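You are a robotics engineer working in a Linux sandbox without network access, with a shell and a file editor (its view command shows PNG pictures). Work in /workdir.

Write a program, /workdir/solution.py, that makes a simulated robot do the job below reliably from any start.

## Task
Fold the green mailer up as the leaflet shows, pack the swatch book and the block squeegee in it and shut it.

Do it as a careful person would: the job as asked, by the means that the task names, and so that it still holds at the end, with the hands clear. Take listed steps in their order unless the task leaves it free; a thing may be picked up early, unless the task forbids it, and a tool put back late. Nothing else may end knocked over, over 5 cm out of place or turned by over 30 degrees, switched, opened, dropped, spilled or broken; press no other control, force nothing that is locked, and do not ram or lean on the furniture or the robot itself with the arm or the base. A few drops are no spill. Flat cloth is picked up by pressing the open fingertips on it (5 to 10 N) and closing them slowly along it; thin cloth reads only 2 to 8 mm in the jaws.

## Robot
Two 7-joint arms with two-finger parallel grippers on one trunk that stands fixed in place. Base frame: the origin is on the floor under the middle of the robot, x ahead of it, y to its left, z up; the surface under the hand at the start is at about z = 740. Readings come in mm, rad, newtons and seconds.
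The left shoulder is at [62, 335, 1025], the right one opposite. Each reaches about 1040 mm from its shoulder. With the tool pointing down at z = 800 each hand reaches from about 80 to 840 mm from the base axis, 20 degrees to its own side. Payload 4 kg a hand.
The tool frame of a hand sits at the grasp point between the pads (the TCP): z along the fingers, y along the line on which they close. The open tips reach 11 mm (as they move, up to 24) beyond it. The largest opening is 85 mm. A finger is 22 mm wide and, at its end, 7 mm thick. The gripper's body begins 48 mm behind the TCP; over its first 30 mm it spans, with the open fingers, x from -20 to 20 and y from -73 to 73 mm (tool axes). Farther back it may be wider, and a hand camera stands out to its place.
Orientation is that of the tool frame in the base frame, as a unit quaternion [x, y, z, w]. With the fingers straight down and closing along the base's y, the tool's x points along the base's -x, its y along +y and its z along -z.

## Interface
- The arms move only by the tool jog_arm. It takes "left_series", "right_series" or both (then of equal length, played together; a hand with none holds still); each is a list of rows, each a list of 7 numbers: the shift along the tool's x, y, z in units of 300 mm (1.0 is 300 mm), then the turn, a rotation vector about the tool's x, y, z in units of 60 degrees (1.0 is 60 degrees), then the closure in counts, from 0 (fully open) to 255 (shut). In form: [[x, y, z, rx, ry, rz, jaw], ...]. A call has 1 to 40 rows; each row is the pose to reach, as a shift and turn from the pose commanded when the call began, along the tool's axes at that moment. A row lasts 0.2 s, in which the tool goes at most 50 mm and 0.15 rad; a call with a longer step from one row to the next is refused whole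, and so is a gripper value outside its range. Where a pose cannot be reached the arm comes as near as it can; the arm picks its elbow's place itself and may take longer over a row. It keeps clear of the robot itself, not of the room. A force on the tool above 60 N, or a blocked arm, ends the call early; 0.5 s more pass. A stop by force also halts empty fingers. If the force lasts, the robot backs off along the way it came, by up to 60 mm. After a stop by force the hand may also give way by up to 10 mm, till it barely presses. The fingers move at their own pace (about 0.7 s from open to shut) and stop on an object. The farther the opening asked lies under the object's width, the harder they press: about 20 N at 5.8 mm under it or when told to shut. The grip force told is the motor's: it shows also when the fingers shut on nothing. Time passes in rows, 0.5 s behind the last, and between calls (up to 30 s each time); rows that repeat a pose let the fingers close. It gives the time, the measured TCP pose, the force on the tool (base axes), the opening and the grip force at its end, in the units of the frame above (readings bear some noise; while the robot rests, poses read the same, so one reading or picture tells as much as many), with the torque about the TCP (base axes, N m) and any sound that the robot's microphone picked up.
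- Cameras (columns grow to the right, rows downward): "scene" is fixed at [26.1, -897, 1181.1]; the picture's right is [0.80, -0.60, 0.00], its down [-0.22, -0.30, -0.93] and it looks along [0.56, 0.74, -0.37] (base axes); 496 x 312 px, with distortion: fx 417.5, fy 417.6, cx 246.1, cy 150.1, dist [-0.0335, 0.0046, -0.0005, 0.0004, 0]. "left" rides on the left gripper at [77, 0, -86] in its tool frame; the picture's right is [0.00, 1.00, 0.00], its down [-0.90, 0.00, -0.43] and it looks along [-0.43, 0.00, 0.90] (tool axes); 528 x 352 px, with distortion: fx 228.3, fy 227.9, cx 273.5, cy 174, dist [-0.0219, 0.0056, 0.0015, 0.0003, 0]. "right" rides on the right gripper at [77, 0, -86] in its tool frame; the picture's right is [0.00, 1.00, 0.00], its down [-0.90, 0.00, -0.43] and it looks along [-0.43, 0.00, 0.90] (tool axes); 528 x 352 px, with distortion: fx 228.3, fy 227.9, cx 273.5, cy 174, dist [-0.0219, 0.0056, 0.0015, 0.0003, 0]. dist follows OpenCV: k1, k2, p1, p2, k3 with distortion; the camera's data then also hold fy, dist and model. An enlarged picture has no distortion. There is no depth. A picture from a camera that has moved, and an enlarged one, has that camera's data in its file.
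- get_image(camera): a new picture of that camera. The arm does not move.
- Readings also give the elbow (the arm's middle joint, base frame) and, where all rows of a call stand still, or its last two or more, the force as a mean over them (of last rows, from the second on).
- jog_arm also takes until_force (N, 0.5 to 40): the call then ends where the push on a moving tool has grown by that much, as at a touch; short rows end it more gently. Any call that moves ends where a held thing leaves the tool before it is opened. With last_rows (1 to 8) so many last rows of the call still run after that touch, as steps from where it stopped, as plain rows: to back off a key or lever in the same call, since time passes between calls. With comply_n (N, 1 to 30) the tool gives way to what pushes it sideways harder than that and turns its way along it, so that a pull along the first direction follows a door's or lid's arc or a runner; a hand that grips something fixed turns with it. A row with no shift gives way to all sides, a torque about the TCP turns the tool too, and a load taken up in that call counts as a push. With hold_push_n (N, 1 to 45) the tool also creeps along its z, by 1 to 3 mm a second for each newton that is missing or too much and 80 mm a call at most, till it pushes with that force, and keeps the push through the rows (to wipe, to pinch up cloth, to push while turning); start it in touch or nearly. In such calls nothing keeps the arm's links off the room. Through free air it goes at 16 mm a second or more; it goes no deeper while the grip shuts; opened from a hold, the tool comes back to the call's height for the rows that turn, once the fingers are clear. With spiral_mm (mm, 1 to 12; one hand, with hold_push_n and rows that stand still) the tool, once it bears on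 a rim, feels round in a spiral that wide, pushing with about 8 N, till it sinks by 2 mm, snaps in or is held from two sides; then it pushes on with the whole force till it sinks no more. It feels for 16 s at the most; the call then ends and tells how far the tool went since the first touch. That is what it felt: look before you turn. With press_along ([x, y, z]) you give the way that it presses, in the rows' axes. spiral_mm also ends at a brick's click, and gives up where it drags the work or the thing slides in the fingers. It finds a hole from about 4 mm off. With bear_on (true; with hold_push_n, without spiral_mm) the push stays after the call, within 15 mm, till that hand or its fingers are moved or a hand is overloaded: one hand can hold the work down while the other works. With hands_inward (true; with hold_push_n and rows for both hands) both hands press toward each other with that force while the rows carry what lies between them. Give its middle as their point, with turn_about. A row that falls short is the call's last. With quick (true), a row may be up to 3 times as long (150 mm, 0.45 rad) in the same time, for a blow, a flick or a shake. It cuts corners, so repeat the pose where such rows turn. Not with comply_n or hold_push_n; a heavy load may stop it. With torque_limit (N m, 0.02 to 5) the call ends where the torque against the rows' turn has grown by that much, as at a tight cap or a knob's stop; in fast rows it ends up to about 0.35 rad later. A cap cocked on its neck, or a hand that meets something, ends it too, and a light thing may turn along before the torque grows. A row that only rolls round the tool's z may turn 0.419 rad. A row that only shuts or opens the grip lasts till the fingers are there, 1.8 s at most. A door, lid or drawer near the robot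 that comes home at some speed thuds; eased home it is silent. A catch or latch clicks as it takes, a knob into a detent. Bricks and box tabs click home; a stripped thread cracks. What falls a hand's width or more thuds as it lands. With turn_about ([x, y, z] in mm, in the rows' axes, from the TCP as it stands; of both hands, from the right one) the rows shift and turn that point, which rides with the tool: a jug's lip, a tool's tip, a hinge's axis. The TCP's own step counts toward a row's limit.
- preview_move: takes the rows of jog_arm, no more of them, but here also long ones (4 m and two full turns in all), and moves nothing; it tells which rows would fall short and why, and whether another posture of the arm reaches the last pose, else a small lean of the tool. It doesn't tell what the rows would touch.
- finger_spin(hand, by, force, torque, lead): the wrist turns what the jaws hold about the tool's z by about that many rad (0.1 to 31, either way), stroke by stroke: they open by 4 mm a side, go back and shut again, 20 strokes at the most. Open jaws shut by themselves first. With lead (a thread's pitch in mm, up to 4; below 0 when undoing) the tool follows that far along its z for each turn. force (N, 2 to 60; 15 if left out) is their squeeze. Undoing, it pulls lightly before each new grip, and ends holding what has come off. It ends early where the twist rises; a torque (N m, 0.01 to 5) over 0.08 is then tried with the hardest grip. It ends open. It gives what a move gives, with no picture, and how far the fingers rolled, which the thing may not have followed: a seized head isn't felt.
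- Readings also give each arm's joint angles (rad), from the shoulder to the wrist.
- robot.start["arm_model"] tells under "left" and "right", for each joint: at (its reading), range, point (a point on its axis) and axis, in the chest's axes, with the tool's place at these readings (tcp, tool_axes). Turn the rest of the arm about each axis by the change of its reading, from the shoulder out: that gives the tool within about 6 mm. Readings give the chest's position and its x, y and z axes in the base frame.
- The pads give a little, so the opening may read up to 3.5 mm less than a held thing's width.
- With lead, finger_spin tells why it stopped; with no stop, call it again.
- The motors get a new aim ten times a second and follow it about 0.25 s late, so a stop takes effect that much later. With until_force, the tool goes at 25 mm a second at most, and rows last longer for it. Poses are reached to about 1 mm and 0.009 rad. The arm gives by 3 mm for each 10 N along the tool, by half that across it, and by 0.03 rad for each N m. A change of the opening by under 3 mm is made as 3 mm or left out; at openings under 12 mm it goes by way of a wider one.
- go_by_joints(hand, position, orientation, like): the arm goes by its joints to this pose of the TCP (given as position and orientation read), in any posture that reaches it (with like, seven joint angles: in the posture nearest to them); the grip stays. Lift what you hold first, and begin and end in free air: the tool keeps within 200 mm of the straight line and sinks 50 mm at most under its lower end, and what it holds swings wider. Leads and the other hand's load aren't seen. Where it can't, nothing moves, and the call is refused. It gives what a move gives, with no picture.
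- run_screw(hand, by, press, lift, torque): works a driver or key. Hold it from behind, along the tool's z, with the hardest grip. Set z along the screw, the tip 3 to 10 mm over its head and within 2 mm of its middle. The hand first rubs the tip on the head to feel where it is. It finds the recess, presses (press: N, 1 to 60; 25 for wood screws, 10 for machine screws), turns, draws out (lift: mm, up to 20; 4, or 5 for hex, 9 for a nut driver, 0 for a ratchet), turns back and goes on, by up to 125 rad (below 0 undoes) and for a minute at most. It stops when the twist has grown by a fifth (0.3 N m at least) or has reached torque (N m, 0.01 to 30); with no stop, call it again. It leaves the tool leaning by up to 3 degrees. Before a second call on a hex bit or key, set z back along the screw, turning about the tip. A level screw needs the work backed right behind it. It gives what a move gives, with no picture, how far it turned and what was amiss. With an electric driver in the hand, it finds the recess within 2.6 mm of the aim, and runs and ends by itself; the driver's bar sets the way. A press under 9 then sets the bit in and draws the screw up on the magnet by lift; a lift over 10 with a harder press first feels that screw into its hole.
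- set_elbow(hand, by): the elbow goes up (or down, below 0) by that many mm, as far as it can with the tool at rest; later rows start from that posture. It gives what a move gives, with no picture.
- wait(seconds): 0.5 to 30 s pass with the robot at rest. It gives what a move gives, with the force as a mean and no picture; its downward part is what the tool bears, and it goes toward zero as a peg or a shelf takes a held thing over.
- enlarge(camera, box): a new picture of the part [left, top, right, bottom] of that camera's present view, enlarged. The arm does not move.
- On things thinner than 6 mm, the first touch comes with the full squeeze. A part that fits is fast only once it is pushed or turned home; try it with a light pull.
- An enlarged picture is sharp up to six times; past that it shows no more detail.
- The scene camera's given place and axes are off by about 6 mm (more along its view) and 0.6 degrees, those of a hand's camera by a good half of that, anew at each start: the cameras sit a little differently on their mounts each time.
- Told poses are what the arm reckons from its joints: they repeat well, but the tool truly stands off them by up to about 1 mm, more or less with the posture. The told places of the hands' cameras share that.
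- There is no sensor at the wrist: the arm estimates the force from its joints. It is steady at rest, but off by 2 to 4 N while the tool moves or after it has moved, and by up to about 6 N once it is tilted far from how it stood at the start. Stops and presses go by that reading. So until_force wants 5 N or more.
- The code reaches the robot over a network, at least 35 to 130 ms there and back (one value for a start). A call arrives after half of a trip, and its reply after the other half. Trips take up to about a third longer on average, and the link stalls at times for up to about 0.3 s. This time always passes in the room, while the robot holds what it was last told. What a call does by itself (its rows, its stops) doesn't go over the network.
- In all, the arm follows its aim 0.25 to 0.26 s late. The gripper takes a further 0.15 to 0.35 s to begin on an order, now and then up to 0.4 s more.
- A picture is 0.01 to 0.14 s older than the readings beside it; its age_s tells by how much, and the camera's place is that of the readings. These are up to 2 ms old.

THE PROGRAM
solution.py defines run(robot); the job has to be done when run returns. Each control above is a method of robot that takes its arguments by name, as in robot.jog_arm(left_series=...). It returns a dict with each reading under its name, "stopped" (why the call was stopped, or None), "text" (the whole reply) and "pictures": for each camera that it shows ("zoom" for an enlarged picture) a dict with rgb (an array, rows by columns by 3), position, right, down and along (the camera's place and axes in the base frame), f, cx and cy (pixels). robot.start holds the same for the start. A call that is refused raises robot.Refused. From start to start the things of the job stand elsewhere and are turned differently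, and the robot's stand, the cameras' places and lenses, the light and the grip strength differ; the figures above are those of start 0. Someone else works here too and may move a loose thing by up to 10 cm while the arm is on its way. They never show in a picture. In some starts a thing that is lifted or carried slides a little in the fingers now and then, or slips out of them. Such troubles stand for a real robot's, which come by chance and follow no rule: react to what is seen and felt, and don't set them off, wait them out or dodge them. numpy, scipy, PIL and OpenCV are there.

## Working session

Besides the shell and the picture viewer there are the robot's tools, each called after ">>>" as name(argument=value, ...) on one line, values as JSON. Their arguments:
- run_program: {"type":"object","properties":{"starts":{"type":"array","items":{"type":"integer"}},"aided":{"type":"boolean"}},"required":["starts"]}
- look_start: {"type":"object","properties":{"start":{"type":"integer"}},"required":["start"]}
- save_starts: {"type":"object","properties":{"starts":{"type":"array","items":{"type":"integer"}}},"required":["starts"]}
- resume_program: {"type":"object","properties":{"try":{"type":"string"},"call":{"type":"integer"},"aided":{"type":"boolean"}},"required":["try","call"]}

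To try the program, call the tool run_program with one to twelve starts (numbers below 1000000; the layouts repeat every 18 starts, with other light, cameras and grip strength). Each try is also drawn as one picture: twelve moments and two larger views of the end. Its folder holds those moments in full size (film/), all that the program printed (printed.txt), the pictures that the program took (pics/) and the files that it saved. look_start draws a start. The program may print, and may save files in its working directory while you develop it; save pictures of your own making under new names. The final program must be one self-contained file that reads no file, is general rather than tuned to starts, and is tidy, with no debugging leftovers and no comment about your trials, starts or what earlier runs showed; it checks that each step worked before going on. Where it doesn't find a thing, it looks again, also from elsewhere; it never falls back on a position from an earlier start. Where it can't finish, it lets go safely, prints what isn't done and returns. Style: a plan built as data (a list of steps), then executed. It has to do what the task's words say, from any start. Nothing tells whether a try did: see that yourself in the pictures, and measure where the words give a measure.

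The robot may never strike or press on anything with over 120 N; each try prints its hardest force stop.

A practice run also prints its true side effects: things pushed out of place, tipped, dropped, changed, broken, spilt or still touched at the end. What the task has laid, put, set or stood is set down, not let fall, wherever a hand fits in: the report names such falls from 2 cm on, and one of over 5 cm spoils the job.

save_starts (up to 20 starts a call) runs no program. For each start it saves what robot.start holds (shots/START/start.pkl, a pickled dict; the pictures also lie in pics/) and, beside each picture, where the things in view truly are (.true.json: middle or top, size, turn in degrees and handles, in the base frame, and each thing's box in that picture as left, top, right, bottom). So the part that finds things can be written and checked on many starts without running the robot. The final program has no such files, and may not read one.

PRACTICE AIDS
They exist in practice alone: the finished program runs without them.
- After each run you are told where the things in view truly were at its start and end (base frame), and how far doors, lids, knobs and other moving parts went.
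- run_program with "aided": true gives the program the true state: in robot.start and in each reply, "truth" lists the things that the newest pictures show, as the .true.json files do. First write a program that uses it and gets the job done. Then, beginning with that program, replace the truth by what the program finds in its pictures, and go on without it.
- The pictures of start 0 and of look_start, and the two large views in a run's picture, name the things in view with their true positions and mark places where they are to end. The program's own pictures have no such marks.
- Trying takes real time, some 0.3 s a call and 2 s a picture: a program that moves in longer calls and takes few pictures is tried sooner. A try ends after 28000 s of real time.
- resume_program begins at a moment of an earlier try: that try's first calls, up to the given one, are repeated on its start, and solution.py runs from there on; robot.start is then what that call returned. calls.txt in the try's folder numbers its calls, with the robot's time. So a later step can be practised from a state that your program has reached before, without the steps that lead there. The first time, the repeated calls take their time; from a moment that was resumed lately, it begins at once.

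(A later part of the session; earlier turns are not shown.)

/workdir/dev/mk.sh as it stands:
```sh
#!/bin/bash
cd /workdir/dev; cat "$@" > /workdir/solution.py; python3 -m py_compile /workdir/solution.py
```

```bash
cd /workdir/runs/037_start9; grep -v STATE log.txt | sed 's/ q\[[^]]*\]//g' | awk 'NR<=95' | grep -E "item|slide|carry|set_down" | cut -c1-170 | head -70; echo; grep -v STATE log.txt | sed 's/ q\[[^]]*\]//g' | grep -E "^2(1[5-9]|[23][0-9]|4[0-2]) " | cut -c1-170
```

```text
item swatch book [658.8 226.2 -70. ] true [651.0, 229.0, 749.0] -71.0 tilt 0
item block squeegee [ 636.1 -313.3  -62.8] true [637.0, -317.0, 748.0] -63.0 tilt 0
item swatch book [653.4 228.9 -70.6] true [651.0, 229.0, 749.0] -71.0 tilt 0
14 carry t=27.4 l [737.8 299.7 779.8] F[-1.4 -0.3 -1.1] w42.2 | r [ 475.2 -205.3 1080. ] F[-1.9 -1.6  2.2] w85.1
15 set_down t=28.5 l [738.1 300.1 768.3] F[-0.3  0.6 -1. ] w42.2 | r [ 475.2 -205.2 1079.9] F[-1.9 -1.6  2.2] w85.1
17 set_down t=32.4 l [737.7 299.8 892.4] F[ 0.  -0.8  0.1] w84.7 | r [ 475.2 -205.3 1080. ] F[-1.6 -1.7  2.5] w85.1
item block squeegee [ 635.7 -313.8  -63.3] true [637.0, -317.0, 748.0] -63.0 tilt 0
24 carry t=45.6 l [ 527.8  329.9 1001.2] F[-1.4 -0.2 -0.8] w84.7 | r [ 640.8 -420.4  778.5] F[-1.2  1.4  1.2] w50.0
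25 set_down t=46.7 l [ 527.8  329.9 1001.3] F[-1.3 -0.1 -0.9] w84.7 | r [ 641.1 -420.8  766.8] F[2.  0.2 3.7] w50.0
27 set_down t=50.5 l [ 527.8  329.9 1001.2] F[-1.3 -0.1 -0.8] w84.7 | r [ 641.8 -420.2  890.8] F[1.1 1.  0.3] w85.1
item swatch book [746.9 297.8  -0.6] true [738.0, 300.0, 749.0] 180.0 tilt 0
item block squeegee [ 642.  -417.8    0. ] true [644.0, -421.0, 748.0] 0.0 tilt 0
35 slide_blank t=65.5 l [614.  -37.6 788.7] F[-0.5  0.   1. ] w0.0 | r [ 523.5 -215.5  788.7] F[-1.6  0.   0.9] w0.0
36 slide_blank t=66.9 l [614.4 -37.1 766.9] F[-2.9  1.8  9.7] w0.0 | r [ 523.2 -215.6  766.7] F[-3.6 -0.3 13.3] w0.0
37 slide_blank t=72.0 l [486.6  89.9 766.8] F[4.  1.5 7.6] w0.0 | r [572.5 -89.8 767.1] F[-4.7 -5.  13.3] w0.0
38 slide_blank t=73.8 l [482.4  88.4 787.7] F[-1.1  0.6 -0.6] w0.0 | r [573.2 -88.4 788.6] F[ 0.8 -1.6 -1.3] w0.0
39 slide_blank t=75.9 l [573.7  88.6 788.5] F[-0.1  0.  -0.7] w0.0 | r [481.6 -88.8 789. ] F[2.5 0.3 0.1] w0.0
40 slide_blank t=77.3 l [573.   88.7 766.4] F[-4.2  2.1 13.5] w0.0 | r [482.6 -87.8 766.8] F[-1.9 -0.9 12.4] w0.0
41 slide_blank t=80.3 l [487.6  89.  766.7] F[5.1 2.5 9.3] w0.0 | r [572.6 -89.1 766.7] F[-5.7 -3.7 14.5] w0.0
42 slide_blank t=81.2 l [482.3  88.7 788.6] F[-2.1  0.7 -0.5] w0.0 | r [573.  -88.4 788.4] F[-0.2  0.9  1.5] w0.0
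43 slide_blank t=84.4 l [528.3 200.2 950.9] F[ 0.1  0.6 -1. ] w85.1 | r [ 527.4 -200.2  950.7] F[-0.2  1.1  1.1] w85.1
item swatch book [746.9 297.3  -0.6] true [738.0, 300.0, 749.0] 180.0 tilt 0
item block squeegee [ 641.6 -417.8    0. ] true [644.0, -421.0, 748.0] 0.0 tilt 0
50 slide_blank t=96.2 l [610.4  98.4 787.4] F[-0.9  1.   1.4] w0.0 | r [531.3 -84.  788.6] F[1.2 1.3 2.1] w0.0
51 slide_blank t=97.6 l [610.3  98.9 766.6] F[-4.7  3.6 11.8] w0.0 | r [531.1 -83.2 766.8] F[-3.8 -2.  14.8] w0.0
52 slide_blank t=101.6 l [493.7  92.1 766.8] F[ 3.7  4.3 10.2] w0.0 | r [565.5 -92.1 766.7] F[-7.1 -5.4 13.4] w0.0
53 slide_blank t=102.6 l [488.3  91.1 788.5] F[-0.4  0.  -0.1] w0.0 | r [567.  -91.9 788.5] F[ 1.  -0.4  0.9] w0.0
54 slide_blank t=105.7 l [527.8 200.2 951.2] F[-2.4  0.3  0.5] w85.1 | r [ 527.2 -200.5  950.3] F[-1.1  2.4 -1.4] w85.1
item swatch book [747.3 297.3  -0.6] true [738.0, 300.0, 749.0] 180.0 tilt 0
item block squeegee [ 642.  -417.3   -0.6] true [644.0, -421.0, 748.0] 0.0 tilt 0
61 slide_blank t=117.2 l [559.8 104.5 787.9] F[-0.3 -0.5  0.3] w0.0 | r [517.3 -89.3 789.1] F[-0.5  0.8  3.6] w0.0
62 slide_blank t=118.6 l [560.1 105.  766.6] F[-2.2  2.2 11.7] w0.0 | r [518.  -90.1 766.9] F[-2.7 -2.9 13.8] w0.0
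63 slide_blank t=122.2 l [512.7  97.5 766.6] F[ 5.3  1.7 10.4] w0.0 | r [546.9 -96.5 766.8] F[-10.2  -3.3  14.3] w0.0
64 slide_blank t=123.2 l [506.7  96.8 788.2] F[-0.4  0.1  0.4] w0.0 | r [548.8 -97.2 788.7] F[1.1 0.6 1.6] w0.0
65 slide_blank t=126.1 l [528.2 199.8 951.3] F[0.6 0.8 0.1] w85.1 | r [ 527.6 -200.4  951.4] F[0.5 1.1 0.5] w84.7
item swatch book [747.8 297.3  -0.6] true [738.0, 300.0, 749.0] 180.0 tilt 0
item block squeegee [ 642.4 -417.8    0. ] true [644.0, -421.0, 748.0] 0.0 tilt 0
72 slide_blank t=137.4 l [545.8 102.6 788.1] F[-0.6  0.3 -0.5] w0.0 | r [517.8 -93.7 788.4] F[-0.3 -0.3 -0.1] w0.0
73 slide_blank t=138.8 l [544.7 103.  766.8] F[-6.6  1.3 12.8] w0.0 | r [518.  -93.9 767. ] F[-4.7 -3.  15.9] w0.0
74 slide_blank t=142.4 l [519.9  98.1 766.7] F[5.9 1.3 9.6] w0.0 | r [539.4 -97.4 766.9] F[-7.3 -1.1 15.4] w0.0
75 slide_blank t=143.4 l [514.1  97.9 788.7] F[-0.2 -0.2 -1.2] w0.0 | r [540.9 -99.  788.4] F[ 1.7 -0.9 -1. ] w0.0
76 slide_blank t=145.9 l [528.1 199.6 951.3] F[-0.2  0.7 -0.9] w85.1 | r [ 527.8 -200.3  951.2] F[-0.7  0.9  0.1] w85.1
item swatch book [748.2 297.8  -1.1] true [738.0, 300.0, 749.0] 180.0 tilt 0
item block squeegee [ 641.6 -417.3   -0.6] true [644.0, -421.0, 748.0] 0.0 tilt 0
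83 slide_blank t=157.2 l [540.2 101.9 788.5] F[-1.1  0.7 -0.3] w0.0 | r [521.2 -94.9 789.3] F[0.4 1.5 0.3] w0.0
84 slide_blank t=158.5 l [539.8 101.7 767.1] F[-3.5  0.3 11.3] w0.0 | r [521.7 -95.7 767.1] F[-2.3 -0.8 13.2] w0.0
85 slide_blank t=162.1 l [524.6  98.7 766.9] F[ 5.6 -0.1  8.8] w0.0 | r [534.7 -97.9 766.9] F[-8.  -1.  12.5] w0.0
86 slide_blank t=163.1 l [519.   98.5 788.5] F[-0.7  0.1 -0.6] w0.0 | r [537.1 -99.2 788.5] F[-0.6  1.4  0.2] w0.0
87 slide_blank t=165.7 l [527.9 199.  950.7] F[-0.2 -0.1 -0.9] w84.7 | r [ 527.8 -199.5  951.5] F[-0.5 -0.1 -1.9] w85.1
item swatch book [748.2 298.2   0. ] true [738.0, 300.0, 749.0] 180.0 tilt 0
item block squeegee [ 642.  -418.2    0. ] true [644.0, -421.0, 748.0] 0.0 tilt 0
94 slide_blank t=176.8 l [537.  101.3 787.8] F[-0.9  1.   0. ] w0.0 | r [524.3 -96.8 788.9] F[ 1.4 -0.1  1.7] w0.0
95 slide_blank t=178.1 l [536.7 101.1 766.9] F[-5.   3.8 13.4] w0.0 | r [524.7 -96.7 766.9] F[-3.2 -1.8 14.4] w0.0
96 slide_blank t=181.7 l [527.3  99.  766.8] F[5.3 0.3 7.5] w0.0 | r [531.4 -98.1 767. ] F[-7.9 -1.4 14.7] w0.0
97 slide_blank t=182.7 l [521.9  98.9 788. ] F[-0.2  0.5 -0.6] w0.0 | r [534.1 -99.4 788.6] F[1.2 0.  0.5] w0.0
98 slide_blank t=185.5 l [527.6 200.1 951. ] F[ 0.3  0.6 -1. ] w84.7 | r [ 527.5 -199.8  951.5] F[ 0.3 -0.4 -1.1] w84.7
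item swatch book [748.2 297.8   1.1] true [738.0, 300.0, 749.0] 180.0 tilt 0
item block squeegee [ 641.6 -417.8   -0.6] true [644.0, -421.0, 748.0] 0.0 tilt 0
105 slide_blank t=197.0 l [534.9 100.4 788.6] F[0.8 1.4 0.2] w0.0 | r [525.1 -96.4 789.3] F[-1.4 -0.5  1.5] w0.0
106 slide_blank t=198.4 l [535.7 100.6 767. ] F[-3.3  1.4 12.3] w0.0 | r [525.4 -97.1 766.8] F[-2.5 -1.6 14.5] w0.0
107 slide_blank t=201.9 l [529.1  98.9 766.9] F[5.1 1.  9.6] w0.0 | r [529.8 -98.1 766.9] F[-9.5 -2.  13.1] w0.0
108 slide_blank t=202.9 l [523.3  99.  788.3] F[-0.4  0.8 -0.7] w0.0 | r [532.5 -99.2 789.2] F[-0.1  1.2 -1.3] w0.0
109 slide_blank t=205.5 l [527.2 199.3 951.4] F[-0.2  0.8 -0.6] w85.1 | r [ 527.3 -200.2  951.9] F[-1.   1.3 -1.2] w85.1

215 take_wall t=396.1 l [415.5  50.4 790.7] F[-0.3  0.5  1.4] w30.3 | r [ 474.3 -244.2  947. ] F[-2.8 -3.2  1.3] w84.7
216 jaws t=397.9 l [415.6  50.1 790.9] F[0.4 0.6 1.2] w3.0 | r [ 474.4 -244.2  946.9] F[-2.7 -3.2  1.2] w84.7
217 roll_side_wall t=401.0 l [415.6  50.1 791. ] F[-0.6  1.2  1.4] w3.0 | r [ 466.3 -269.   858. ] F[-2.3 -3.3  0.1] w0.0
218 roll_side_wall t=402.3 l [415.4  55.8 795.5] F[-1.4  1.  -0.2] w3.0 | r [ 465.9 -259.6  764.1] F[-4.  -2.1  0.4] w0.0
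219 roll_side_wall t=403.1 l [415.6  55.9 795.6] F[-1.2  0.8 -0.3] w3.0 | r [ 466.4 -224.6  763.9] F[-2.3 -2.9  2. ] w0.0
220 roll_side_wall t=404.5 l [416.1  50.8 791.2] F[0.  1.9 1.6] w3.0 | r [ 467.7 -186.5  820.7] F[-2.5 -2.2 -0.3] w0.0
221 roll_side_wall t=411.9 l [415.5  50.6 791.2] F[0.3 0.  1.2] w3.0 | r [470.1 -85.  779.9] F[0.7 0.7 1.2] w25.2
222 roll_side_wall t=413.2 l [415.6  50.5 791.1] F[ 1.  -0.2  0.5] w3.0 | r [470.  -87.7 780.1] F[0.4 1.6 1.3] w20.0
223 roll_side_wall t=415.0 l [415.8  50.8 792.4] F[-0.3  1.3  3.8] w3.0 | r [470.3 -92.6 782.8] F[-1.   0.2 -2.2] w9.2
224 roll_side_wall t=416.4 l [415.7  50.1 791. ] F[ 0.3 -0.9  2.4] w3.0 | r [470.6 -89.9 783.9] F[-0.6  1.   2.4] w24.4
225 roll_side_wall t=418.2 l [415.3  50.9 791.3] F[-0.2  1.   2.5] w3.0 | r [470.4 -89.2 841.4] F[-1.6  0.5 -0.3] w24.1
226 roll_side_wall t=419.6 l [415.4  50.6 791.3] F[-0.4  0.9  2.2] w3.0 | r [470.5 -87.4 837.6] F[0.4 0.8 0.2] w0.0
227 roll_side_wall t=421.4 l [415.2  50.4 791. ] F[ 0.8 -0.3 -0.8] w3.0 | r [470.6 -80.8 829.8] F[-2.7  4.7 24.1] w0.0
228 roll_side_wall t=422.9 l [415.4  50.5 791.1] F[0.  0.8 0.7] w3.0 | r [470.  -87.5 838.4] F[-0.9  1.7 -0.8] w0.0
229 roll_side_wall t=424.3 l [415.4  50.4 791. ] F[0.3 0.3 0.5] w3.0 | r [450.4 -87.4 838.3] F[0.6 0.8 0.3] w0.0
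230 roll_side_wall t=426.1 l [415.2  50.4 791. ] F[ 0.7  0.4 -0.5] w3.0 | r [450.5 -81.3 829.7] F[-4.3  4.6 26.7] w0.0
231 roll_side_wall t=426.9 l [415.2  50.5 791. ] F[-0.5  1.2  0.7] w3.0 | r [450.  -87.5 838.3] F[ 0.   1.2 -1. ] w0.0
232 roll_side_wall t=428.2 l [415.3  50.5 791. ] F[-1.1  0.9  0.1] w3.0 | r [484.9 -89.1 837.7] F[-1.3  3.   0.3] w0.0
233 roll_side_wall t=430.0 l [415.4  50.3 791.1] F[ 0.   0.  -0.7] w3.0 | r [486.1 -81.9 829.4] F[-4.8  3.7 23.5] w0.0
234 roll_side_wall t=430.8 l [415.3  50.5 791.2] F[-0.5  0.5  1. ] w3.0 | r [485.6 -87.8 838.3] F[ 0.3  0.4 -0.5] w0.0
235 roll_side_wall t=432.6 l [415.5  50.3 791.1] F[-0.5 -0.6  0.9] w3.0 | r [ 447.6 -209.7  933.6] F[ 0.  -0.7  0.2] w0.0
236 jaws t=434.4 l [415.5  50.4 791.1] F[-0.6 -0.4  0.7] w30.0 | r [ 447.8 -209.4  933.5] F[ 0.  -0.8  0.5] w0.0
237 release_wall t=435.5 l [415.3 113.9 892.7] F[-0.3  0.9  0.4] w30.0 | r [ 447.8 -209.4  933.4] F[-0.3  0.1  1.4] w0.0
238 jaws t=437.5 l [415.3 113.7 892.5] F[-0.4  0.7  0. ] w30.0 | r [ 447.8 -209.3  933.4] F[-0.3  0.   1.4] w20.0
239 let_go t=440.2 l [415.3 113.7 892.5] F[-0.5  0.6  0. ] w30.0 | r [ 446.9 -304.1 1107.2] F[ 1.1 -0.4  0.4] w20.0
240 jaws t=442.0 l [415.3 113.7 892.5] F[-0.4  0.6 -0.1] w50.0 | r [ 447.  -303.7 1106.7] F[ 1.1 -0.2  0.7] w20.0
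241 let_go t=444.8 l [ 415.6  226.3 1057.8] F[-0.6  0.6  1.2] w50.0 | r [ 446.9 -303.7 1106.5] F[1.1 0.7 1.5] w20.0
242 views_from t=447.9 l [475.2 243.6 945.4] F[ 0.  -0.9  0.9] w84.7 | r [ 474.7 -244.3  945.7] F[-2.9 -1.7  0.4] w85.1
```

View /workdir/runs/037_start9/film.png

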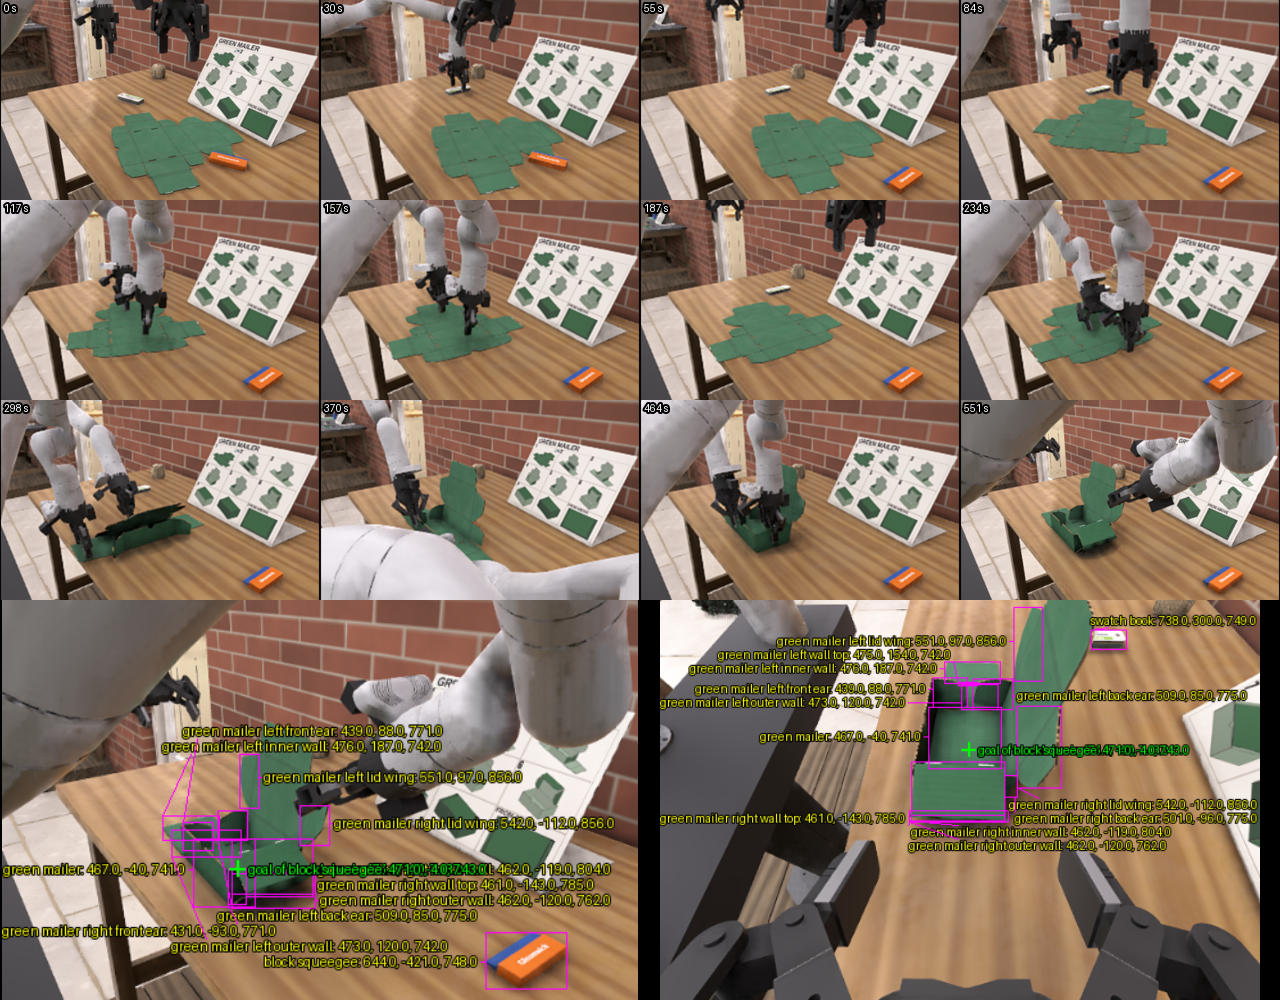

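```bash
cd /workdir/src; ls -la; cat mk.sh; cat a_base.py b_model.py
```

```text
total 96
drwxr-xr-x 2 agent agent  4096 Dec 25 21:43 .
drwxr-xr-x 9 agent agent  4096 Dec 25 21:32 ..
-rw-r--r-- 1 agent agent  2541 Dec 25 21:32 a_base.py
-rw-r--r-- 1 agent agent  5469 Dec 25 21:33 b_model.py
-rw-r--r-- 1 agent agent  9904 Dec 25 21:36 c_vision.py
-rw-r--r-- 1 agent agent  8908 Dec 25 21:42 d_arms.py
-rw-r--r-- 1 agent agent 23656 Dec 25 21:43 e_steps.py
-rw-r--r-- 1 agent agent  3196 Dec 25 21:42 f_plan.py
-rwxr-xr-x 1 agent agent   575 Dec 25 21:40 mk.sh
-rw-r--r-- 1 agent agent   892 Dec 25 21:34 t_ev.py
-rw-r--r-- 1 agent agent  4651 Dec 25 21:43 t_mock.py
-rw-r--r-- 1 agent agent  1116 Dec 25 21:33 t_off.py
-rw-r--r-- 1 agent agent  3892 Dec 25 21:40 z_dev.py
#!/bin/bash
# mk.sh            final build;  mk.sh dev [stop] [run call]   dev build, optionally resuming
cd /workdir/src; cat a_base.py b_model.py c_vision.py d_arms.py e_steps.py f_plan.py > ../solution.py
if [ "$1" = dev ]; then cat z_dev.py >> ../solution.py; echo "STOP = ${2:-99}" >> ../solution.py
  if [ -n "$3" ]; then echo "STATE = json.loads('''$(grep -h "^STATE.*\"call\": $4," ../runs/$3*/log.txt | tail -1 | cut -c7-)''')" >> ../solution.py; fi
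  [ -f x_try.py ] && cat x_try.py >> ../solution.py
fi
python3 -m py_compile ../solution.py && wc -l ../solution.py
"""Folds the green mailer, packs the swatch book and the block squeegee in it and shuts it.

Lengths are in mm, angles in degrees.  The mailer's frame has its origin on the table under the
middle of the base, u along the long side, v toward the lid and z up.  A side is RIGHT or LEFT;
it names a hand and also the end of the mailer (u = side * ...) at which that hand works.
"""
import re
from collections import namedtuple

import cv2
import numpy as np
from scipy.spatial.transform import Rotation

RIGHT, LEFT = 1, -1
SIDES = (RIGHT, LEFT)
HAND = {RIGHT: "right", LEFT: "left"}
TABLE = 740.0
X, Y, Z = np.eye(3)
OPEN, SHUT = 85.0, 0.0


class Fault(Exception):
    """A step cannot go on as planned."""


# ---------------------------------------------------------------- geometry

Pose = namedtuple("Pose", "position axes width")


def vec(*values):
    return np.array(values, float)


def cos_sin(angle):
    return np.cos(np.radians(angle)), np.sin(np.radians(angle))


def wrap(angle, period=360):
    return (angle + period / 2) % period - period / 2


def turn(axis, angle):
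    return cv2.Rodrigues(axis * np.radians(angle))[0]


def aim(toward, lean, camera):
    """Tool axes: the wrist leans toward one azimuth and the camera stands out toward another."""
    return turn(Z, toward) @ turn(Y, lean) @ turn(Z, camera - toward) @ np.diag([1.0, -1.0, -1.0])


def from_side(side, lean):
    """Tool axes, in the mailer's frame, for a hand that comes in over its own end, camera on top."""
    return aim(90 - 90 * side, lean, 90 + 90 * side)


def finger_reach(width):
    """How far the fingertips stand beyond the TCP at this opening."""
    return np.sqrt(57.5 ** 2 - (width / 2 - 5.7) ** 2) - 33


def tips_at(point, axes, width=SHUT, edge=(0, 0)):
    """The pose that puts the fingertips' middle, or a place beside it (tool x, y), on a point."""
    return Pose(point - axes @ vec(*edge, finger_reach(width)), axes, width)


def shifted(pose, by):
    return pose._replace(position=pose.position + by)


def opened(pose, width):
    return pose._replace(width=width)


def grid(*axes):
    return np.stack(np.meshgrid(*axes, indexing="ij"), -1).reshape(-1, len(axes)).astype(float)


def placed(points, places):
    """Base-frame points of a thing that stands on the table at each of these (x, y, yaw)."""
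    x, y, yaw = np.asarray(places, float).T[..., None]
    cos, sin = cos_sin(yaw)
    u, v, z = np.asarray(points, float).T
    return np.stack([x + u * cos - v * sin, y + u * sin + v * cos, TABLE + z + 0 * x], -1)


# ---------------------------------------------------------------- the things

CARD = 3.0
HUB = vec(0, 45, 0)  # middle of the flat blank
BLANK_RADIUS = 241
LID_HINGE = vec(0, 56.8, 62.7)
LID_LENGTH = 109.5

Panel = namedtuple("Panel", "parent hinge axis outline")


def cut_panels():
    """The blank's panels, parents first, with their hinges and outlines as they lie flat."""
    def across(parent, hinge, way, half):
        return Panel(parent, vec(0, hinge, 0), way * X, half + [(-u, v) for u, v in half[::-1]])

    panels = {
        "base": across(None, 0, 1, [(93.3, -56.5), (93.3, 56.5)]),
        "front wall": across("base", -56.5, -1, [(89.9, -56.5), (89.9, -116.5)]),
        "back wall": across("base", 56.5, 1, [(89.9, 56.5), (89.9, 117.7)]),
        "lid": across("back wall", 117.7, 1, [(82, 117.7), (82, 227.2)]),
        "flap": across("lid", 227.2, 1, [(80, 227.2), (80, 262), (74, 275), (61, 281)]),
    }
    ear = [(89.9, 59), (136, 59), (140.5, 63), (140.5, 100), (117, 113), (89.9, 114.5)]
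    wing = [(82, 119), (91, 121), (100, 126), (115, 140), (131.5, 165), (131.5, 201), (82, 218)]
    for side, hand in HAND.items():
        for name, parent, outline in (
                ("front ear", "front wall", [(u, -v) for u, v in ear]),
                ("back ear", "back wall", ear),
                ("wing", "lid", wing),
                ("outer wall", "base", [(93.3, -57), (154.3, -57), (154.3, 57), (93.3, 57)]),
                ("wall top", f"{hand} outer wall", [(154.3, -54), (161.2, -54), (161.2, 54), (154.3, 54)]),
                ("inner wall", f"{hand} wall top", [(161.2, -53), (218.5, -50), (218.5, 50), (161.2, 53)])):
            hinge = vec(side * outline[0][0], 0, 0)
            panels[f"{hand} {name}"] = Panel(parent, hinge, -side * Y, [(side * u, v) for u, v in outline])
    return {name: panel._replace(outline=np.float32(panel.outline)) for name, panel in panels.items()}


PANELS = cut_panels()


def rim_samples():
    """Points along all panels' outlines: their panel's number, their place and the outline's direction."""
    rows = []
    for number, panel in enumerate(PANELS.values()):
        for a, b in zip(panel.outline, np.roll(panel.outline, -1, 0)):
            length = np.linalg.norm(b - a)
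            count = int(length // 7)
            rows += [(number, *(a + (b - a) * (i + 0.5) / count), 0, *(b - a) / length, 0) for i in range(count)]
    rows = np.array(rows)
    return rows[:, 0].astype(int), rows[:, 1:4], rows[:, 4:]


RIM_PANEL, RIM_POINT, RIM_WAY = rim_samples()


class Mailer:
    """The mailer's place (x, y, yaw) and the angles of the creases that are not flat."""

    def __init__(self, place, angles=()):
        self.place, self.angles = vec(*place), dict(angles)

    def moved(self, place):
        return Mailer(place, self.angles)

    def bent(self, angles):
        return Mailer(self.place, {**self.angles, **angles})

    def angle(self, name):
        return self.angles.get(name, 0.0)

    def at(self, point):
        return placed([point], self.place)[0]

    def tips(self, point, axes, width=SHUT, edge=(0, 0)):
        """As tips_at, with the point and the axes given in the mailer's frame."""
        return tips_at(self.at(point), turn(Z, self.place[2]) @ axes, width, edge)

    def lowest_tip(self, point, axes, width=SHUT):
        """As tips, for the lowest edge of leaning fingertips."""
        rising = np.clip(axes[2, :2] * 20, -1, 1)
        return self.tips(point, axes, width, -rising * vec(11, 5.5 if width == SHUT else 0))

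    def frames(self):
        """For each panel, the turn and the shift that carry its flat outline into the base frame."""
        frames = {"base": (turn(Z, self.place[2]), self.at((0, 0, CARD / 2)))}
        for name, panel in list(PANELS.items())[1:]:
            axes, origin = frames[panel.parent]
            folded = axes @ turn(panel.axis, self.angle(name))
            frames[name] = folded, origin + (axes - folded) @ panel.hinge
        return [np.array(part) for part in zip(*frames.values())]

    def surface(self, spacing):
        """Points spread over all panels, in the mailer's frame."""
        flat = grid(np.arange(-210, 220, spacing), np.arange(-110, 280, spacing), [0])
        points = []
        for panel, axes, origin in zip(PANELS.values(), *self.moved((0, 0, 0)).frames()):
            inside = [cv2.pointPolygonTest(panel.outline, (u, v), False) > 0 for u, v, _ in flat]
            points.append(flat[inside] @ axes.T + origin - TABLE * Z)
        return np.vstack(points)


def patch(length, low, high, z):
    return grid(np.linspace(-length / 2, length / 2, 9), np.linspace(low, high, 4), [z])


def border(length, width, z):
    return np.vstack([grid(np.linspace(-length / 2, length / 2, 7), [-width / 2, width / 2], [z]),
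                      grid([-length / 2, length / 2], [-width / 4, 0, width / 4], [z])])


# looks: each kind of evidence with the points where it is expected; floor: the height it lies at when packed
Item = namedtuple("Item", "name side length width looks floor")
ITEM_HEIGHT = 17.0
BOOK = Item("swatch book", LEFT, 120, 42,
            {"book": patch(112, -18, 18, ITEM_HEIGHT),
             "beside book": np.vstack([border(130, 52, ITEM_HEIGHT), border(160, 82, 0)])}, CARD)
SQUEEGEE = Item("block squeegee", RIGHT, 100, 50,
                {"block": patch(94, -22, 4, ITEM_HEIGHT), "blade": patch(94, 12, 22, 10)}, CARD + ITEM_HEIGHT)
ITEMS = (BOOK, SQUEEGEE)
```

```bash
cd /workdir/src; cat c_vision.py d_arms.py
```

```text
# ---------------------------------------------------------------- seeing

MOUNT_SPREAD = vec(4, 4, 4, 0.008, 0.008, 0.008)  # how far a camera may sit off its given place (mm, rad)


class View:
    """One picture of a hand's camera, with what each pixel's colour speaks for or against."""

    def __init__(self, picture, mount):
        self.mount = mount
        self.position = vec(*picture["position"])
        self.axes = np.array([picture["right"], picture["down"], picture["along"]], float)
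        self.focus = vec(picture["f"], picture.get("fy", picture["f"]))
        self.centre = vec(picture["cx"], picture["cy"])
        lens = np.diag([*self.focus, 1.0])
        lens[:2, 2] = self.centre
        rgb = cv2.undistort(np.ascontiguousarray(picture["rgb"]), lens, vec(*picture.get("dist", [0] * 5)))
        rgb = cv2.GaussianBlur(np.float32(rgb), (0, 0), 0.7)
        self.greenness = rgb[..., 1] - rgb[..., 0]
        self.evidence = self.read_colours(rgb)

    @staticmethod
    def read_colours(rgb):
        red, green, blue = np.log(rgb + 10).transpose(2, 0, 1)
        warmth = red - blue
        card = (green - red > 0.13) & (green - blue > 0.05) & (warmth < 0.2) & (rgb[..., 1] - rgb[..., 0] > 7)
        warm = (warmth > 0.35) & (red - green > 0.08) & (green - blue > 0.15)
        wood_warmth, wood_redness, wood_level = (
            np.median(layer[warm]) if warm.any() else np.inf for layer in (warmth, red - green, green))
        orange = warm * np.clip((red - green - wood_redness - 0.04) / 0.12, -0.5, 1)
        wood = warm & (orange < 1) & (warmth > wood_warmth - 0.22)
        pale = (green > wood_level) & (red - green < 0.13) & (green - blue > -0.15) & ~card & ~wood
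        bluish = (blue - green > 0.25) & (blue - red > 0.35)
        card, wood, pale, orange, bluish = (
            cv2.GaussianBlur(np.float32(layer), (0, 0), 1.0) for layer in (card, wood, pale, orange, bluish))
        return {"card": card - wood - 0.5 * pale, "table": card + wood, "pale": pale, "wood": wood,
                "book": pale - wood - card, "beside book": 0.3 * (wood + card) - 2 * pale,
                "block": 0.6 * orange - card - bluish, "blade": 2 * bluish - 0.6, "in view": np.ones_like(card)}

    def camera(self):
        """The camera's true place and axes: the given ones, set right by its mount's error."""
        return self.position + self.mount[:3] @ self.axes, cv2.Rodrigues(self.mount[3:])[0] @ self.axes

    def project(self, points):
        position, axes = self.camera()
        seen = (points - position) @ axes.T
        return seen[..., :2] / np.maximum(seen[..., 2:], 1) * self.focus + self.centre

    def sample(self, kind, points):
        """The evidence of this kind where the points appear; 0 outside the picture."""
        return pick(self.evidence[kind], self.project(points))

    def silhouette(self, frames):
        """The pixels that a mailer with these panel frames would cover."""
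        mask = np.zeros(self.greenness.shape, np.uint8)
        for panel, axes, origin in zip(PANELS.values(), *frames):
            face = np.sign((self.camera()[0] - origin) @ axes[:, 2]) * CARD / 2
            pixels = self.project(panel.outline @ axes[:, :2].T + face * axes[:, 2] + origin)
            cv2.fillPoly(mask, [np.int32(np.clip(pixels, -4000, 4000) * 8)], 1, shift=3)
        return mask


def pick(image, pixels):
    """The image's values at rows of pixels, between pixels too."""
    pixels = np.float32(np.clip(np.atleast_3d(pixels.T).T, -9, 9999))
    return np.vstack([cv2.remap(image, part, None, cv2.INTER_LINEAR)
                      for part in np.array_split(pixels, len(pixels) // 30000 + 1)])


def search(views, looks, around, span, step):
    """The place (x, y, yaw) within a span that the pictures speak for most, and the share that does."""
    best, span, step = vec(*around), vec(*span), vec(*step)
    for _ in range(4):
        places = best + grid(*(np.arange(-(s // d), s // d + 1) * d for s, d in zip(span, step)))
        scores = np.hstack([
            [sum(view.sample(kind, placed(points, part)).sum(1) for kind, points in looks.items())
             for view in views]
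            for part in np.array_split(places, len(places) // 3000 + 1)])
        winner = scores.sum(0).argmax()
        best, span, step = places[winner], step * 1.01, step / 3
    return best, scores[:, winner].max() / sum(len(points) for points in looks.values())


def match_rim(view, box, reach):
    """Pairs the points of the mailer's outline with the green's edge, up to `reach` pixels away."""
    frames = box.frames()
    axes, origins = (part[RIM_PANEL] for part in frames)
    facing = np.sign(((view.camera()[0] - origins) * axes[:, :, 2]).sum(1))
    points = RIM_POINT + np.outer(facing * CARD / 2, Z)
    pixels, ahead = (view.project(np.einsum("nij,nj->ni", axes, p) + origins) for p in (points, points + RIM_WAY))
    normals = (ahead - pixels) @ [[0, 1], [-1, 0]]
    normals /= np.linalg.norm(normals, axis=1, keepdims=True) + 1e-9
    mask = np.float32(view.silhouette(frames))
    sides = pick(mask, pixels[:, None] + normals[:, None] * vec(-3, 3)[:, None])
    normals *= np.sign(sides[:, :1] - sides[:, 1:])
    offsets = np.arange(-reach - 3, reach + 3.1, 0.5)
    lines = pixels[:, None] + normals[:, None] * offsets[:, None]
    greenness, card = pick(view.greenness, lines), pick(view.evidence["card"], lines)
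    fall = (card[:, :-12] > 0.6) * (card[:, 12:] < -0.3) * (greenness[:, 4:-8] - greenness[:, 8:-4])
    rows, steepest = np.arange(len(fall)), fall.argmax(1)
    window = steepest[:, None] + np.arange(13)
    profile = np.maximum(greenness[rows[:, None], window], 0)
    level = np.maximum(profile[:, :3].mean(1, keepdims=True), 1)
    found = offsets[steepest] + 0.5 * np.minimum(profile / level, 1).sum(1) - 0.25
    good = (abs(sides[:, 0] - sides[:, 1]) > 0.9) & (fall[rows, steepest] > 6)
    return RIM_PANEL[good], points[good], normals[good], ((pixels * normals).sum(1) + found)[good]


def fit_outline(views, box, mounts=()):
    """Fits the mailer's place and folded creases, and the mounts given, to the green's edge."""
    names = list(box.angles)
    start = np.hstack([box.place, [box.angles[name] for name in names], *mounts])
    prior = np.hstack([start[:3 + len(names)], np.zeros(6 * len(mounts))])
    spread = np.hstack([[30, 30, 10], np.full(len(names), 3.0), *[MOUNT_SPREAD] * len(mounts)])

    def unpack(values):
        for mount, part in zip(mounts, values[3 + len(names):].reshape(-1, 6)):
            mount[:] = part
        return Mailer(values[:3], zip(names, values[3:]))

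    def misses(values):
        axes, origins = unpack(values).frames()
        return np.hstack([
            (view.project(np.einsum("nij,nj->ni", axes[panels], points) + origins[panels]) * normals).sum(1) - found
            for view, (panels, points, normals, found) in zip(views, matches)])

    values = start
    for reach in (9, 6, 4, 3, 2, 2):
        matches = [match_rim(view, unpack(values), reach) for view in views]
        for _ in range(2):
            miss = misses(values)
            slopes = np.array([(misses(values + nudge) - miss) * 100 for nudge in np.diag(spread / 100)]).T
            weighted = slopes.T / (1 + (miss * 3 / reach) ** 2)
            values = values - spread * np.linalg.solve(weighted @ slopes + np.eye(len(values)),
                                                       weighted @ miss + (values - prior) / spread)
    miss = misses(values)
    return unpack(values), int((abs(miss) < 1.2).sum())


def coverage(views, box):
    """How much green, less bare table, a mailer like this would cover."""
    frames = box.frames()
    return sum((view.evidence["card"] * view.silhouette(frames)).sum() for view in views)


def scan_creases(views, box, names):
    """Tries each named crease at all angles and keeps the best, or the expected one where all look alike."""
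    expected = box
    for name in list(names) * 2:
        trials = [box.bent({name: angle}) for angle in expected.angle(name) + np.arange(-132, 100, 6)
                  if -50 < angle < 115]
        box = max(trials, key=lambda t: coverage(views, t) - 1.5 * abs(t.angle(name) - expected.angle(name)))
    return box


def misfit(views, box):
    """The share by which the green in and around the mailer's silhouette differs from it."""
    frames, wrong, area = box.frames(), 0, 1
    for view in views:
        mask, card = view.silhouette(frames), view.evidence["card"]
        near = cv2.dilate(mask, np.ones((25, 25), np.uint8))
        wrong += (view.evidence["wood"] * mask).sum() + (card > 0.5)[near > mask].sum()
        area += (card > 0.5)[mask > 0].sum()
    return wrong / area


def find_item(views, item, around, span, floor=0.0):
    """The item's place (x, y, yaw) within a span, lying at this height, or None."""
    looks = {kind: points + floor * Z for kind, points in item.looks.items()}
    place, share = search(views, looks, (*around[:2], 0), (*span, 90 if item is BOOK else 180), (12, 12, 15))
    return place if share > 0.35 else None


def table_limits(views, box, book):
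    """The x of the table's front edge, and the points where something pale stands on it behind the mailer."""
    xs, ys = np.arange(120, 1000, 4.0), np.arange(-320, 321, 8.0)
    points = grid(xs, ys, [TABLE]).reshape(len(xs), len(ys), 3)
    table, pale, seen = (np.max([view.sample(kind, points) for view in views], 0) > 0.6
                         for kind in ("table", "pale", "in view"))
    edge = xs[(xs < box.place[0]) & (table.sum(1) < 0.6 * seen.sum(1))].max(initial=xs[0]) + 4
    on_book = (abs((points[..., :2] - book[:2]) @ turn(Z, book[2])[:2, :2]) < vec(85, 45)).all(-1)
    blocked = np.uint8(pale & ~table & ~on_book & (points[..., 0] > box.place[0]))
    return edge, points[cv2.morphologyEx(blocked, cv2.MORPH_OPEN, np.ones((2, 3), np.uint8)) > 0][:, :2]


# ---------------------------------------------------------------- moving

ROW_TIME, ROW_TURN, CALL_ROWS, CALL_TURN = 0.2, 0.14, 40, 2.8


def turn_between(a, b):
    """The rotation vector from one pose to another, in the first one's axes."""
    return Rotation.from_matrix(a.axes.T @ b.axes).as_rotvec()


class Arms:
    """Turns paths of poses into jog_arm calls, and keeps track of what was commanded and heard."""

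    def __init__(self, robot):
        self.robot, self.reply, self.clicks = robot, robot.start, 0
        self.pose = {side: self.measured(side) for side in SIDES}

    def reading(self, side, name):
        return np.array(self.reply[f"{HAND[side]}_{name}"], float)

    def measured(self, side):
        return Pose(self.reading(side, "position"), Rotation.from_quat(self.reading(side, "orientation")).as_matrix(),
                    min(OPEN, self.opening(side)))

    def opening(self, side):
        return float(self.reading(side, "gripper_width"))

    def start_anew(self, side):
        """Takes the measured pose for the commanded one, as the robot does after a stop."""
        self.pose[side] = opened(self.measured(side), self.pose[side].width)

    def in_rows(self, goals, speed):
        rows, now = [], self.pose
        for goal in goals:
            turns = {side: turn_between(now[side], pose) for side, pose in goal.items()}
            shifts = {side: pose.position - now[side].position for side, pose in goal.items()}
            count = max(max(np.linalg.norm(shifts[side]) / (speed * ROW_TIME), np.linalg.norm(turns[side]) / ROW_TURN)
                        for side in goal)
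            for share in np.linspace(0, 1, max(1, int(np.ceil(count - 1e-6))) + 1)[1:]:
                rows.append({side: Pose(now[side].position + share * shifts[side],
                                        now[side].axes @ cv2.Rodrigues(share * turns[side])[0], pose.width)
                             for side, pose in goal.items()})
            now = goal
        return rows

    def play(self, rows, options):
        """Makes one call of as many rows as it can take; gives their number."""
        series = {side: [] for side in rows[0]}
        for row in rows[:CALL_ROWS]:
            turns = {side: turn_between(self.pose[side], pose) for side, pose in row.items()}
            if max(map(np.linalg.norm, turns.values())) > CALL_TURN:
                break
            for side, pose in row.items():
                shift = (pose.position - self.pose[side].position) @ self.pose[side].axes
                closure = np.clip(255 * (1 - pose.width / OPEN), 0, 255)
                series[side].append([*map(float, (*shift / 300, *turns[side] / np.radians(60), closure))])
        self.reply = self.robot.jog_arm(**{f"{HAND[side]}_series": part for side, part in series.items()}, **options)
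        self.clicks += sum(line.count("click") for line in self.reply["text"].splitlines() if "heard" in line)
        return len(next(iter(series.values())))

    def move(self, paths, speed=200, pause=0, dwell=0, touch=None, carrying=False):
        """Takes the hands through their paths ({side: poses}) in step; tells whether a touch ended the move.

        They rest for `pause` rows at each pose and `dwell` more at the last; `touch` is a force that ends it.
        """
        goals = [{side: path[min(i, len(path) - 1)] for side, path in paths.items()}
                 for i in range(max(map(len, paths.values()))) for _ in range(1 + pause)]
        rows = self.in_rows(goals + goals[-1:] * dwell, speed)
        while rows:
            played = self.play(rows, {"until_force": touch} if touch else {})
            stop = self.reply["stopped"]
            early = re.search(r"row (\d+)", stop) if stop else re.search(r"out of reach.*?row (\d+)", self.reply["text"])
            played = int(early.group(1)) if early else played
            self.pose.update(rows[played - 1])
            rows = rows[played:]
            if stop or early:
                for side in paths:
                    self.start_anew(side)
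                if stop and "left the tool" in stop:
                    if carrying:
                        raise Fault("the load slipped out of the fingers")
                elif stop and touch:
                    return True
                elif stop:
                    raise Fault(stop)
                rows = self.in_rows(rows[:1], speed) + rows[1:]
                if not rows and any(np.linalg.norm(self.pose[side].position - path[-1].position) > 15
                                    for side, path in paths.items()):
                    raise Fault("a hand did not reach its goal")
        return False

    def one(self, side, *poses, **how):
        return self.move({side: poses}, **how)

    def both(self, pose_for, **how):
        return self.move({side: [pose_for(side)] for side in SIDES}, **how)

    def jaws(self, side, width, dwell=3):
        self.one(side, opened(self.pose[side], width), dwell=dwell)

    def pinch_card(self, side, dwell=3):
        self.jaws(side, SHUT, dwell)
        if not 1 < self.opening(side) < 7:
            raise Fault(f"the {HAND[side]} hand missed the card")

    def by_joints(self, side, pose, like):
        self.reply = self.robot.go_by_joints(
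            hand=HAND[side], position=pose.position.tolist(),
            orientation=Rotation.from_matrix(pose.axes).as_quat().tolist(), like=like)
        self.start_anew(side)

    def check_commanded(self):
        """In free air, makes sure that the pose kept as commanded is the one that the hand is in."""
        for side in SIDES:
            pose, measured = self.pose[side], self.measured(side)
            if (np.linalg.norm(pose.position - measured.position) > 2.5
                    or np.linalg.norm(turn_between(pose, measured)) > 0.02):
                self.start_anew(side)


class Job:
    """The arms, the cameras' mounts and all that is known of the things."""

    def __init__(self, robot):
        self.robot, self.arms = robot, Arms(robot)
        self.mounts = {side: np.zeros(6) for side in SIDES}
        self.box = None
        self.places = {}  # of the items, by name
        self.middle = 475.0  # the x at which the hands work

    def views(self, sides=SIDES):
        return [View(self.robot.get_image(camera=HAND[side])["pictures"][HAND[side]], self.mounts[side])
                for side in sides]

    def station(self, side, out, height, lean, camera=None, ahead=0):
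        """An open hand's pose over the table, out to its own side and leaning that way."""
        return tips_at(vec(self.middle + ahead, -side * out, TABLE + height),
                       aim(-90 * side, lean, 90 * side if camera is None else camera), OPEN)

    def views_from(self, *station, **more):
        self.arms.both(lambda side: self.station(side, *station, **more), dwell=1)
        self.arms.check_commanded()
        return self.views()

    def stand_by(self):
        """Takes both hands clear of the mailer and gives their pictures of it."""
        return self.views_from(235, 200, 55)

    def overview(self):
        """Pictures of the whole table top."""
        return self.views_from(330, 330, 0) + self.views_from(200, 330, 25)

    def look(self, expected):
        """Measures the mailer anew; the creases named may be far from the angles expected of them."""
        box, views = self.box.bent(expected), self.stand_by()
        for attempt in range(3):
            if attempt == 2:
                views = views + self.views_from(200, 330, 25) + self.stand_by()
            if attempt:
                box = box.moved(search(views, {"card": box.surface(22)}, box.place, (160, 160, 100), (16, 16, 10))[0])
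            seen, matched = fit_outline(views, scan_creases(views, box, list(PANELS)[1:] if attempt else expected))
            if matched > 40 and misfit(views, seen) < 0.09:
                self.box = seen
                return views
        raise Fault("the mailer is not seen in a shape that is known")

    def let_go(self):
        """Sets down what is carried, opens the fingers a little and draws the hands back along them, then up."""
        arms = self.arms
        for side in SIDES:
            height = arms.pose[side].position[2] - TABLE
            try:
                if arms.pose[side].width == SHUT and arms.opening(side) > 30:
                    arms.one(side, shifted(arms.pose[side], (23 - height) * Z), touch=8)
                if height < 200:
                    arms.jaws(side, min(OPEN, arms.opening(side) + (7 if arms.opening(side) > 30 else 20)))
                    back = shifted(arms.pose[side], -100 * arms.pose[side].axes[:, 2])
                    arms.one(side, back, shifted(back, vec(0, -side * 60, 80)), speed=100)
            except (Fault, self.robot.Refused) as fault:
                print(f"the {HAND[side]} hand was held up while letting go: {fault}")
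```

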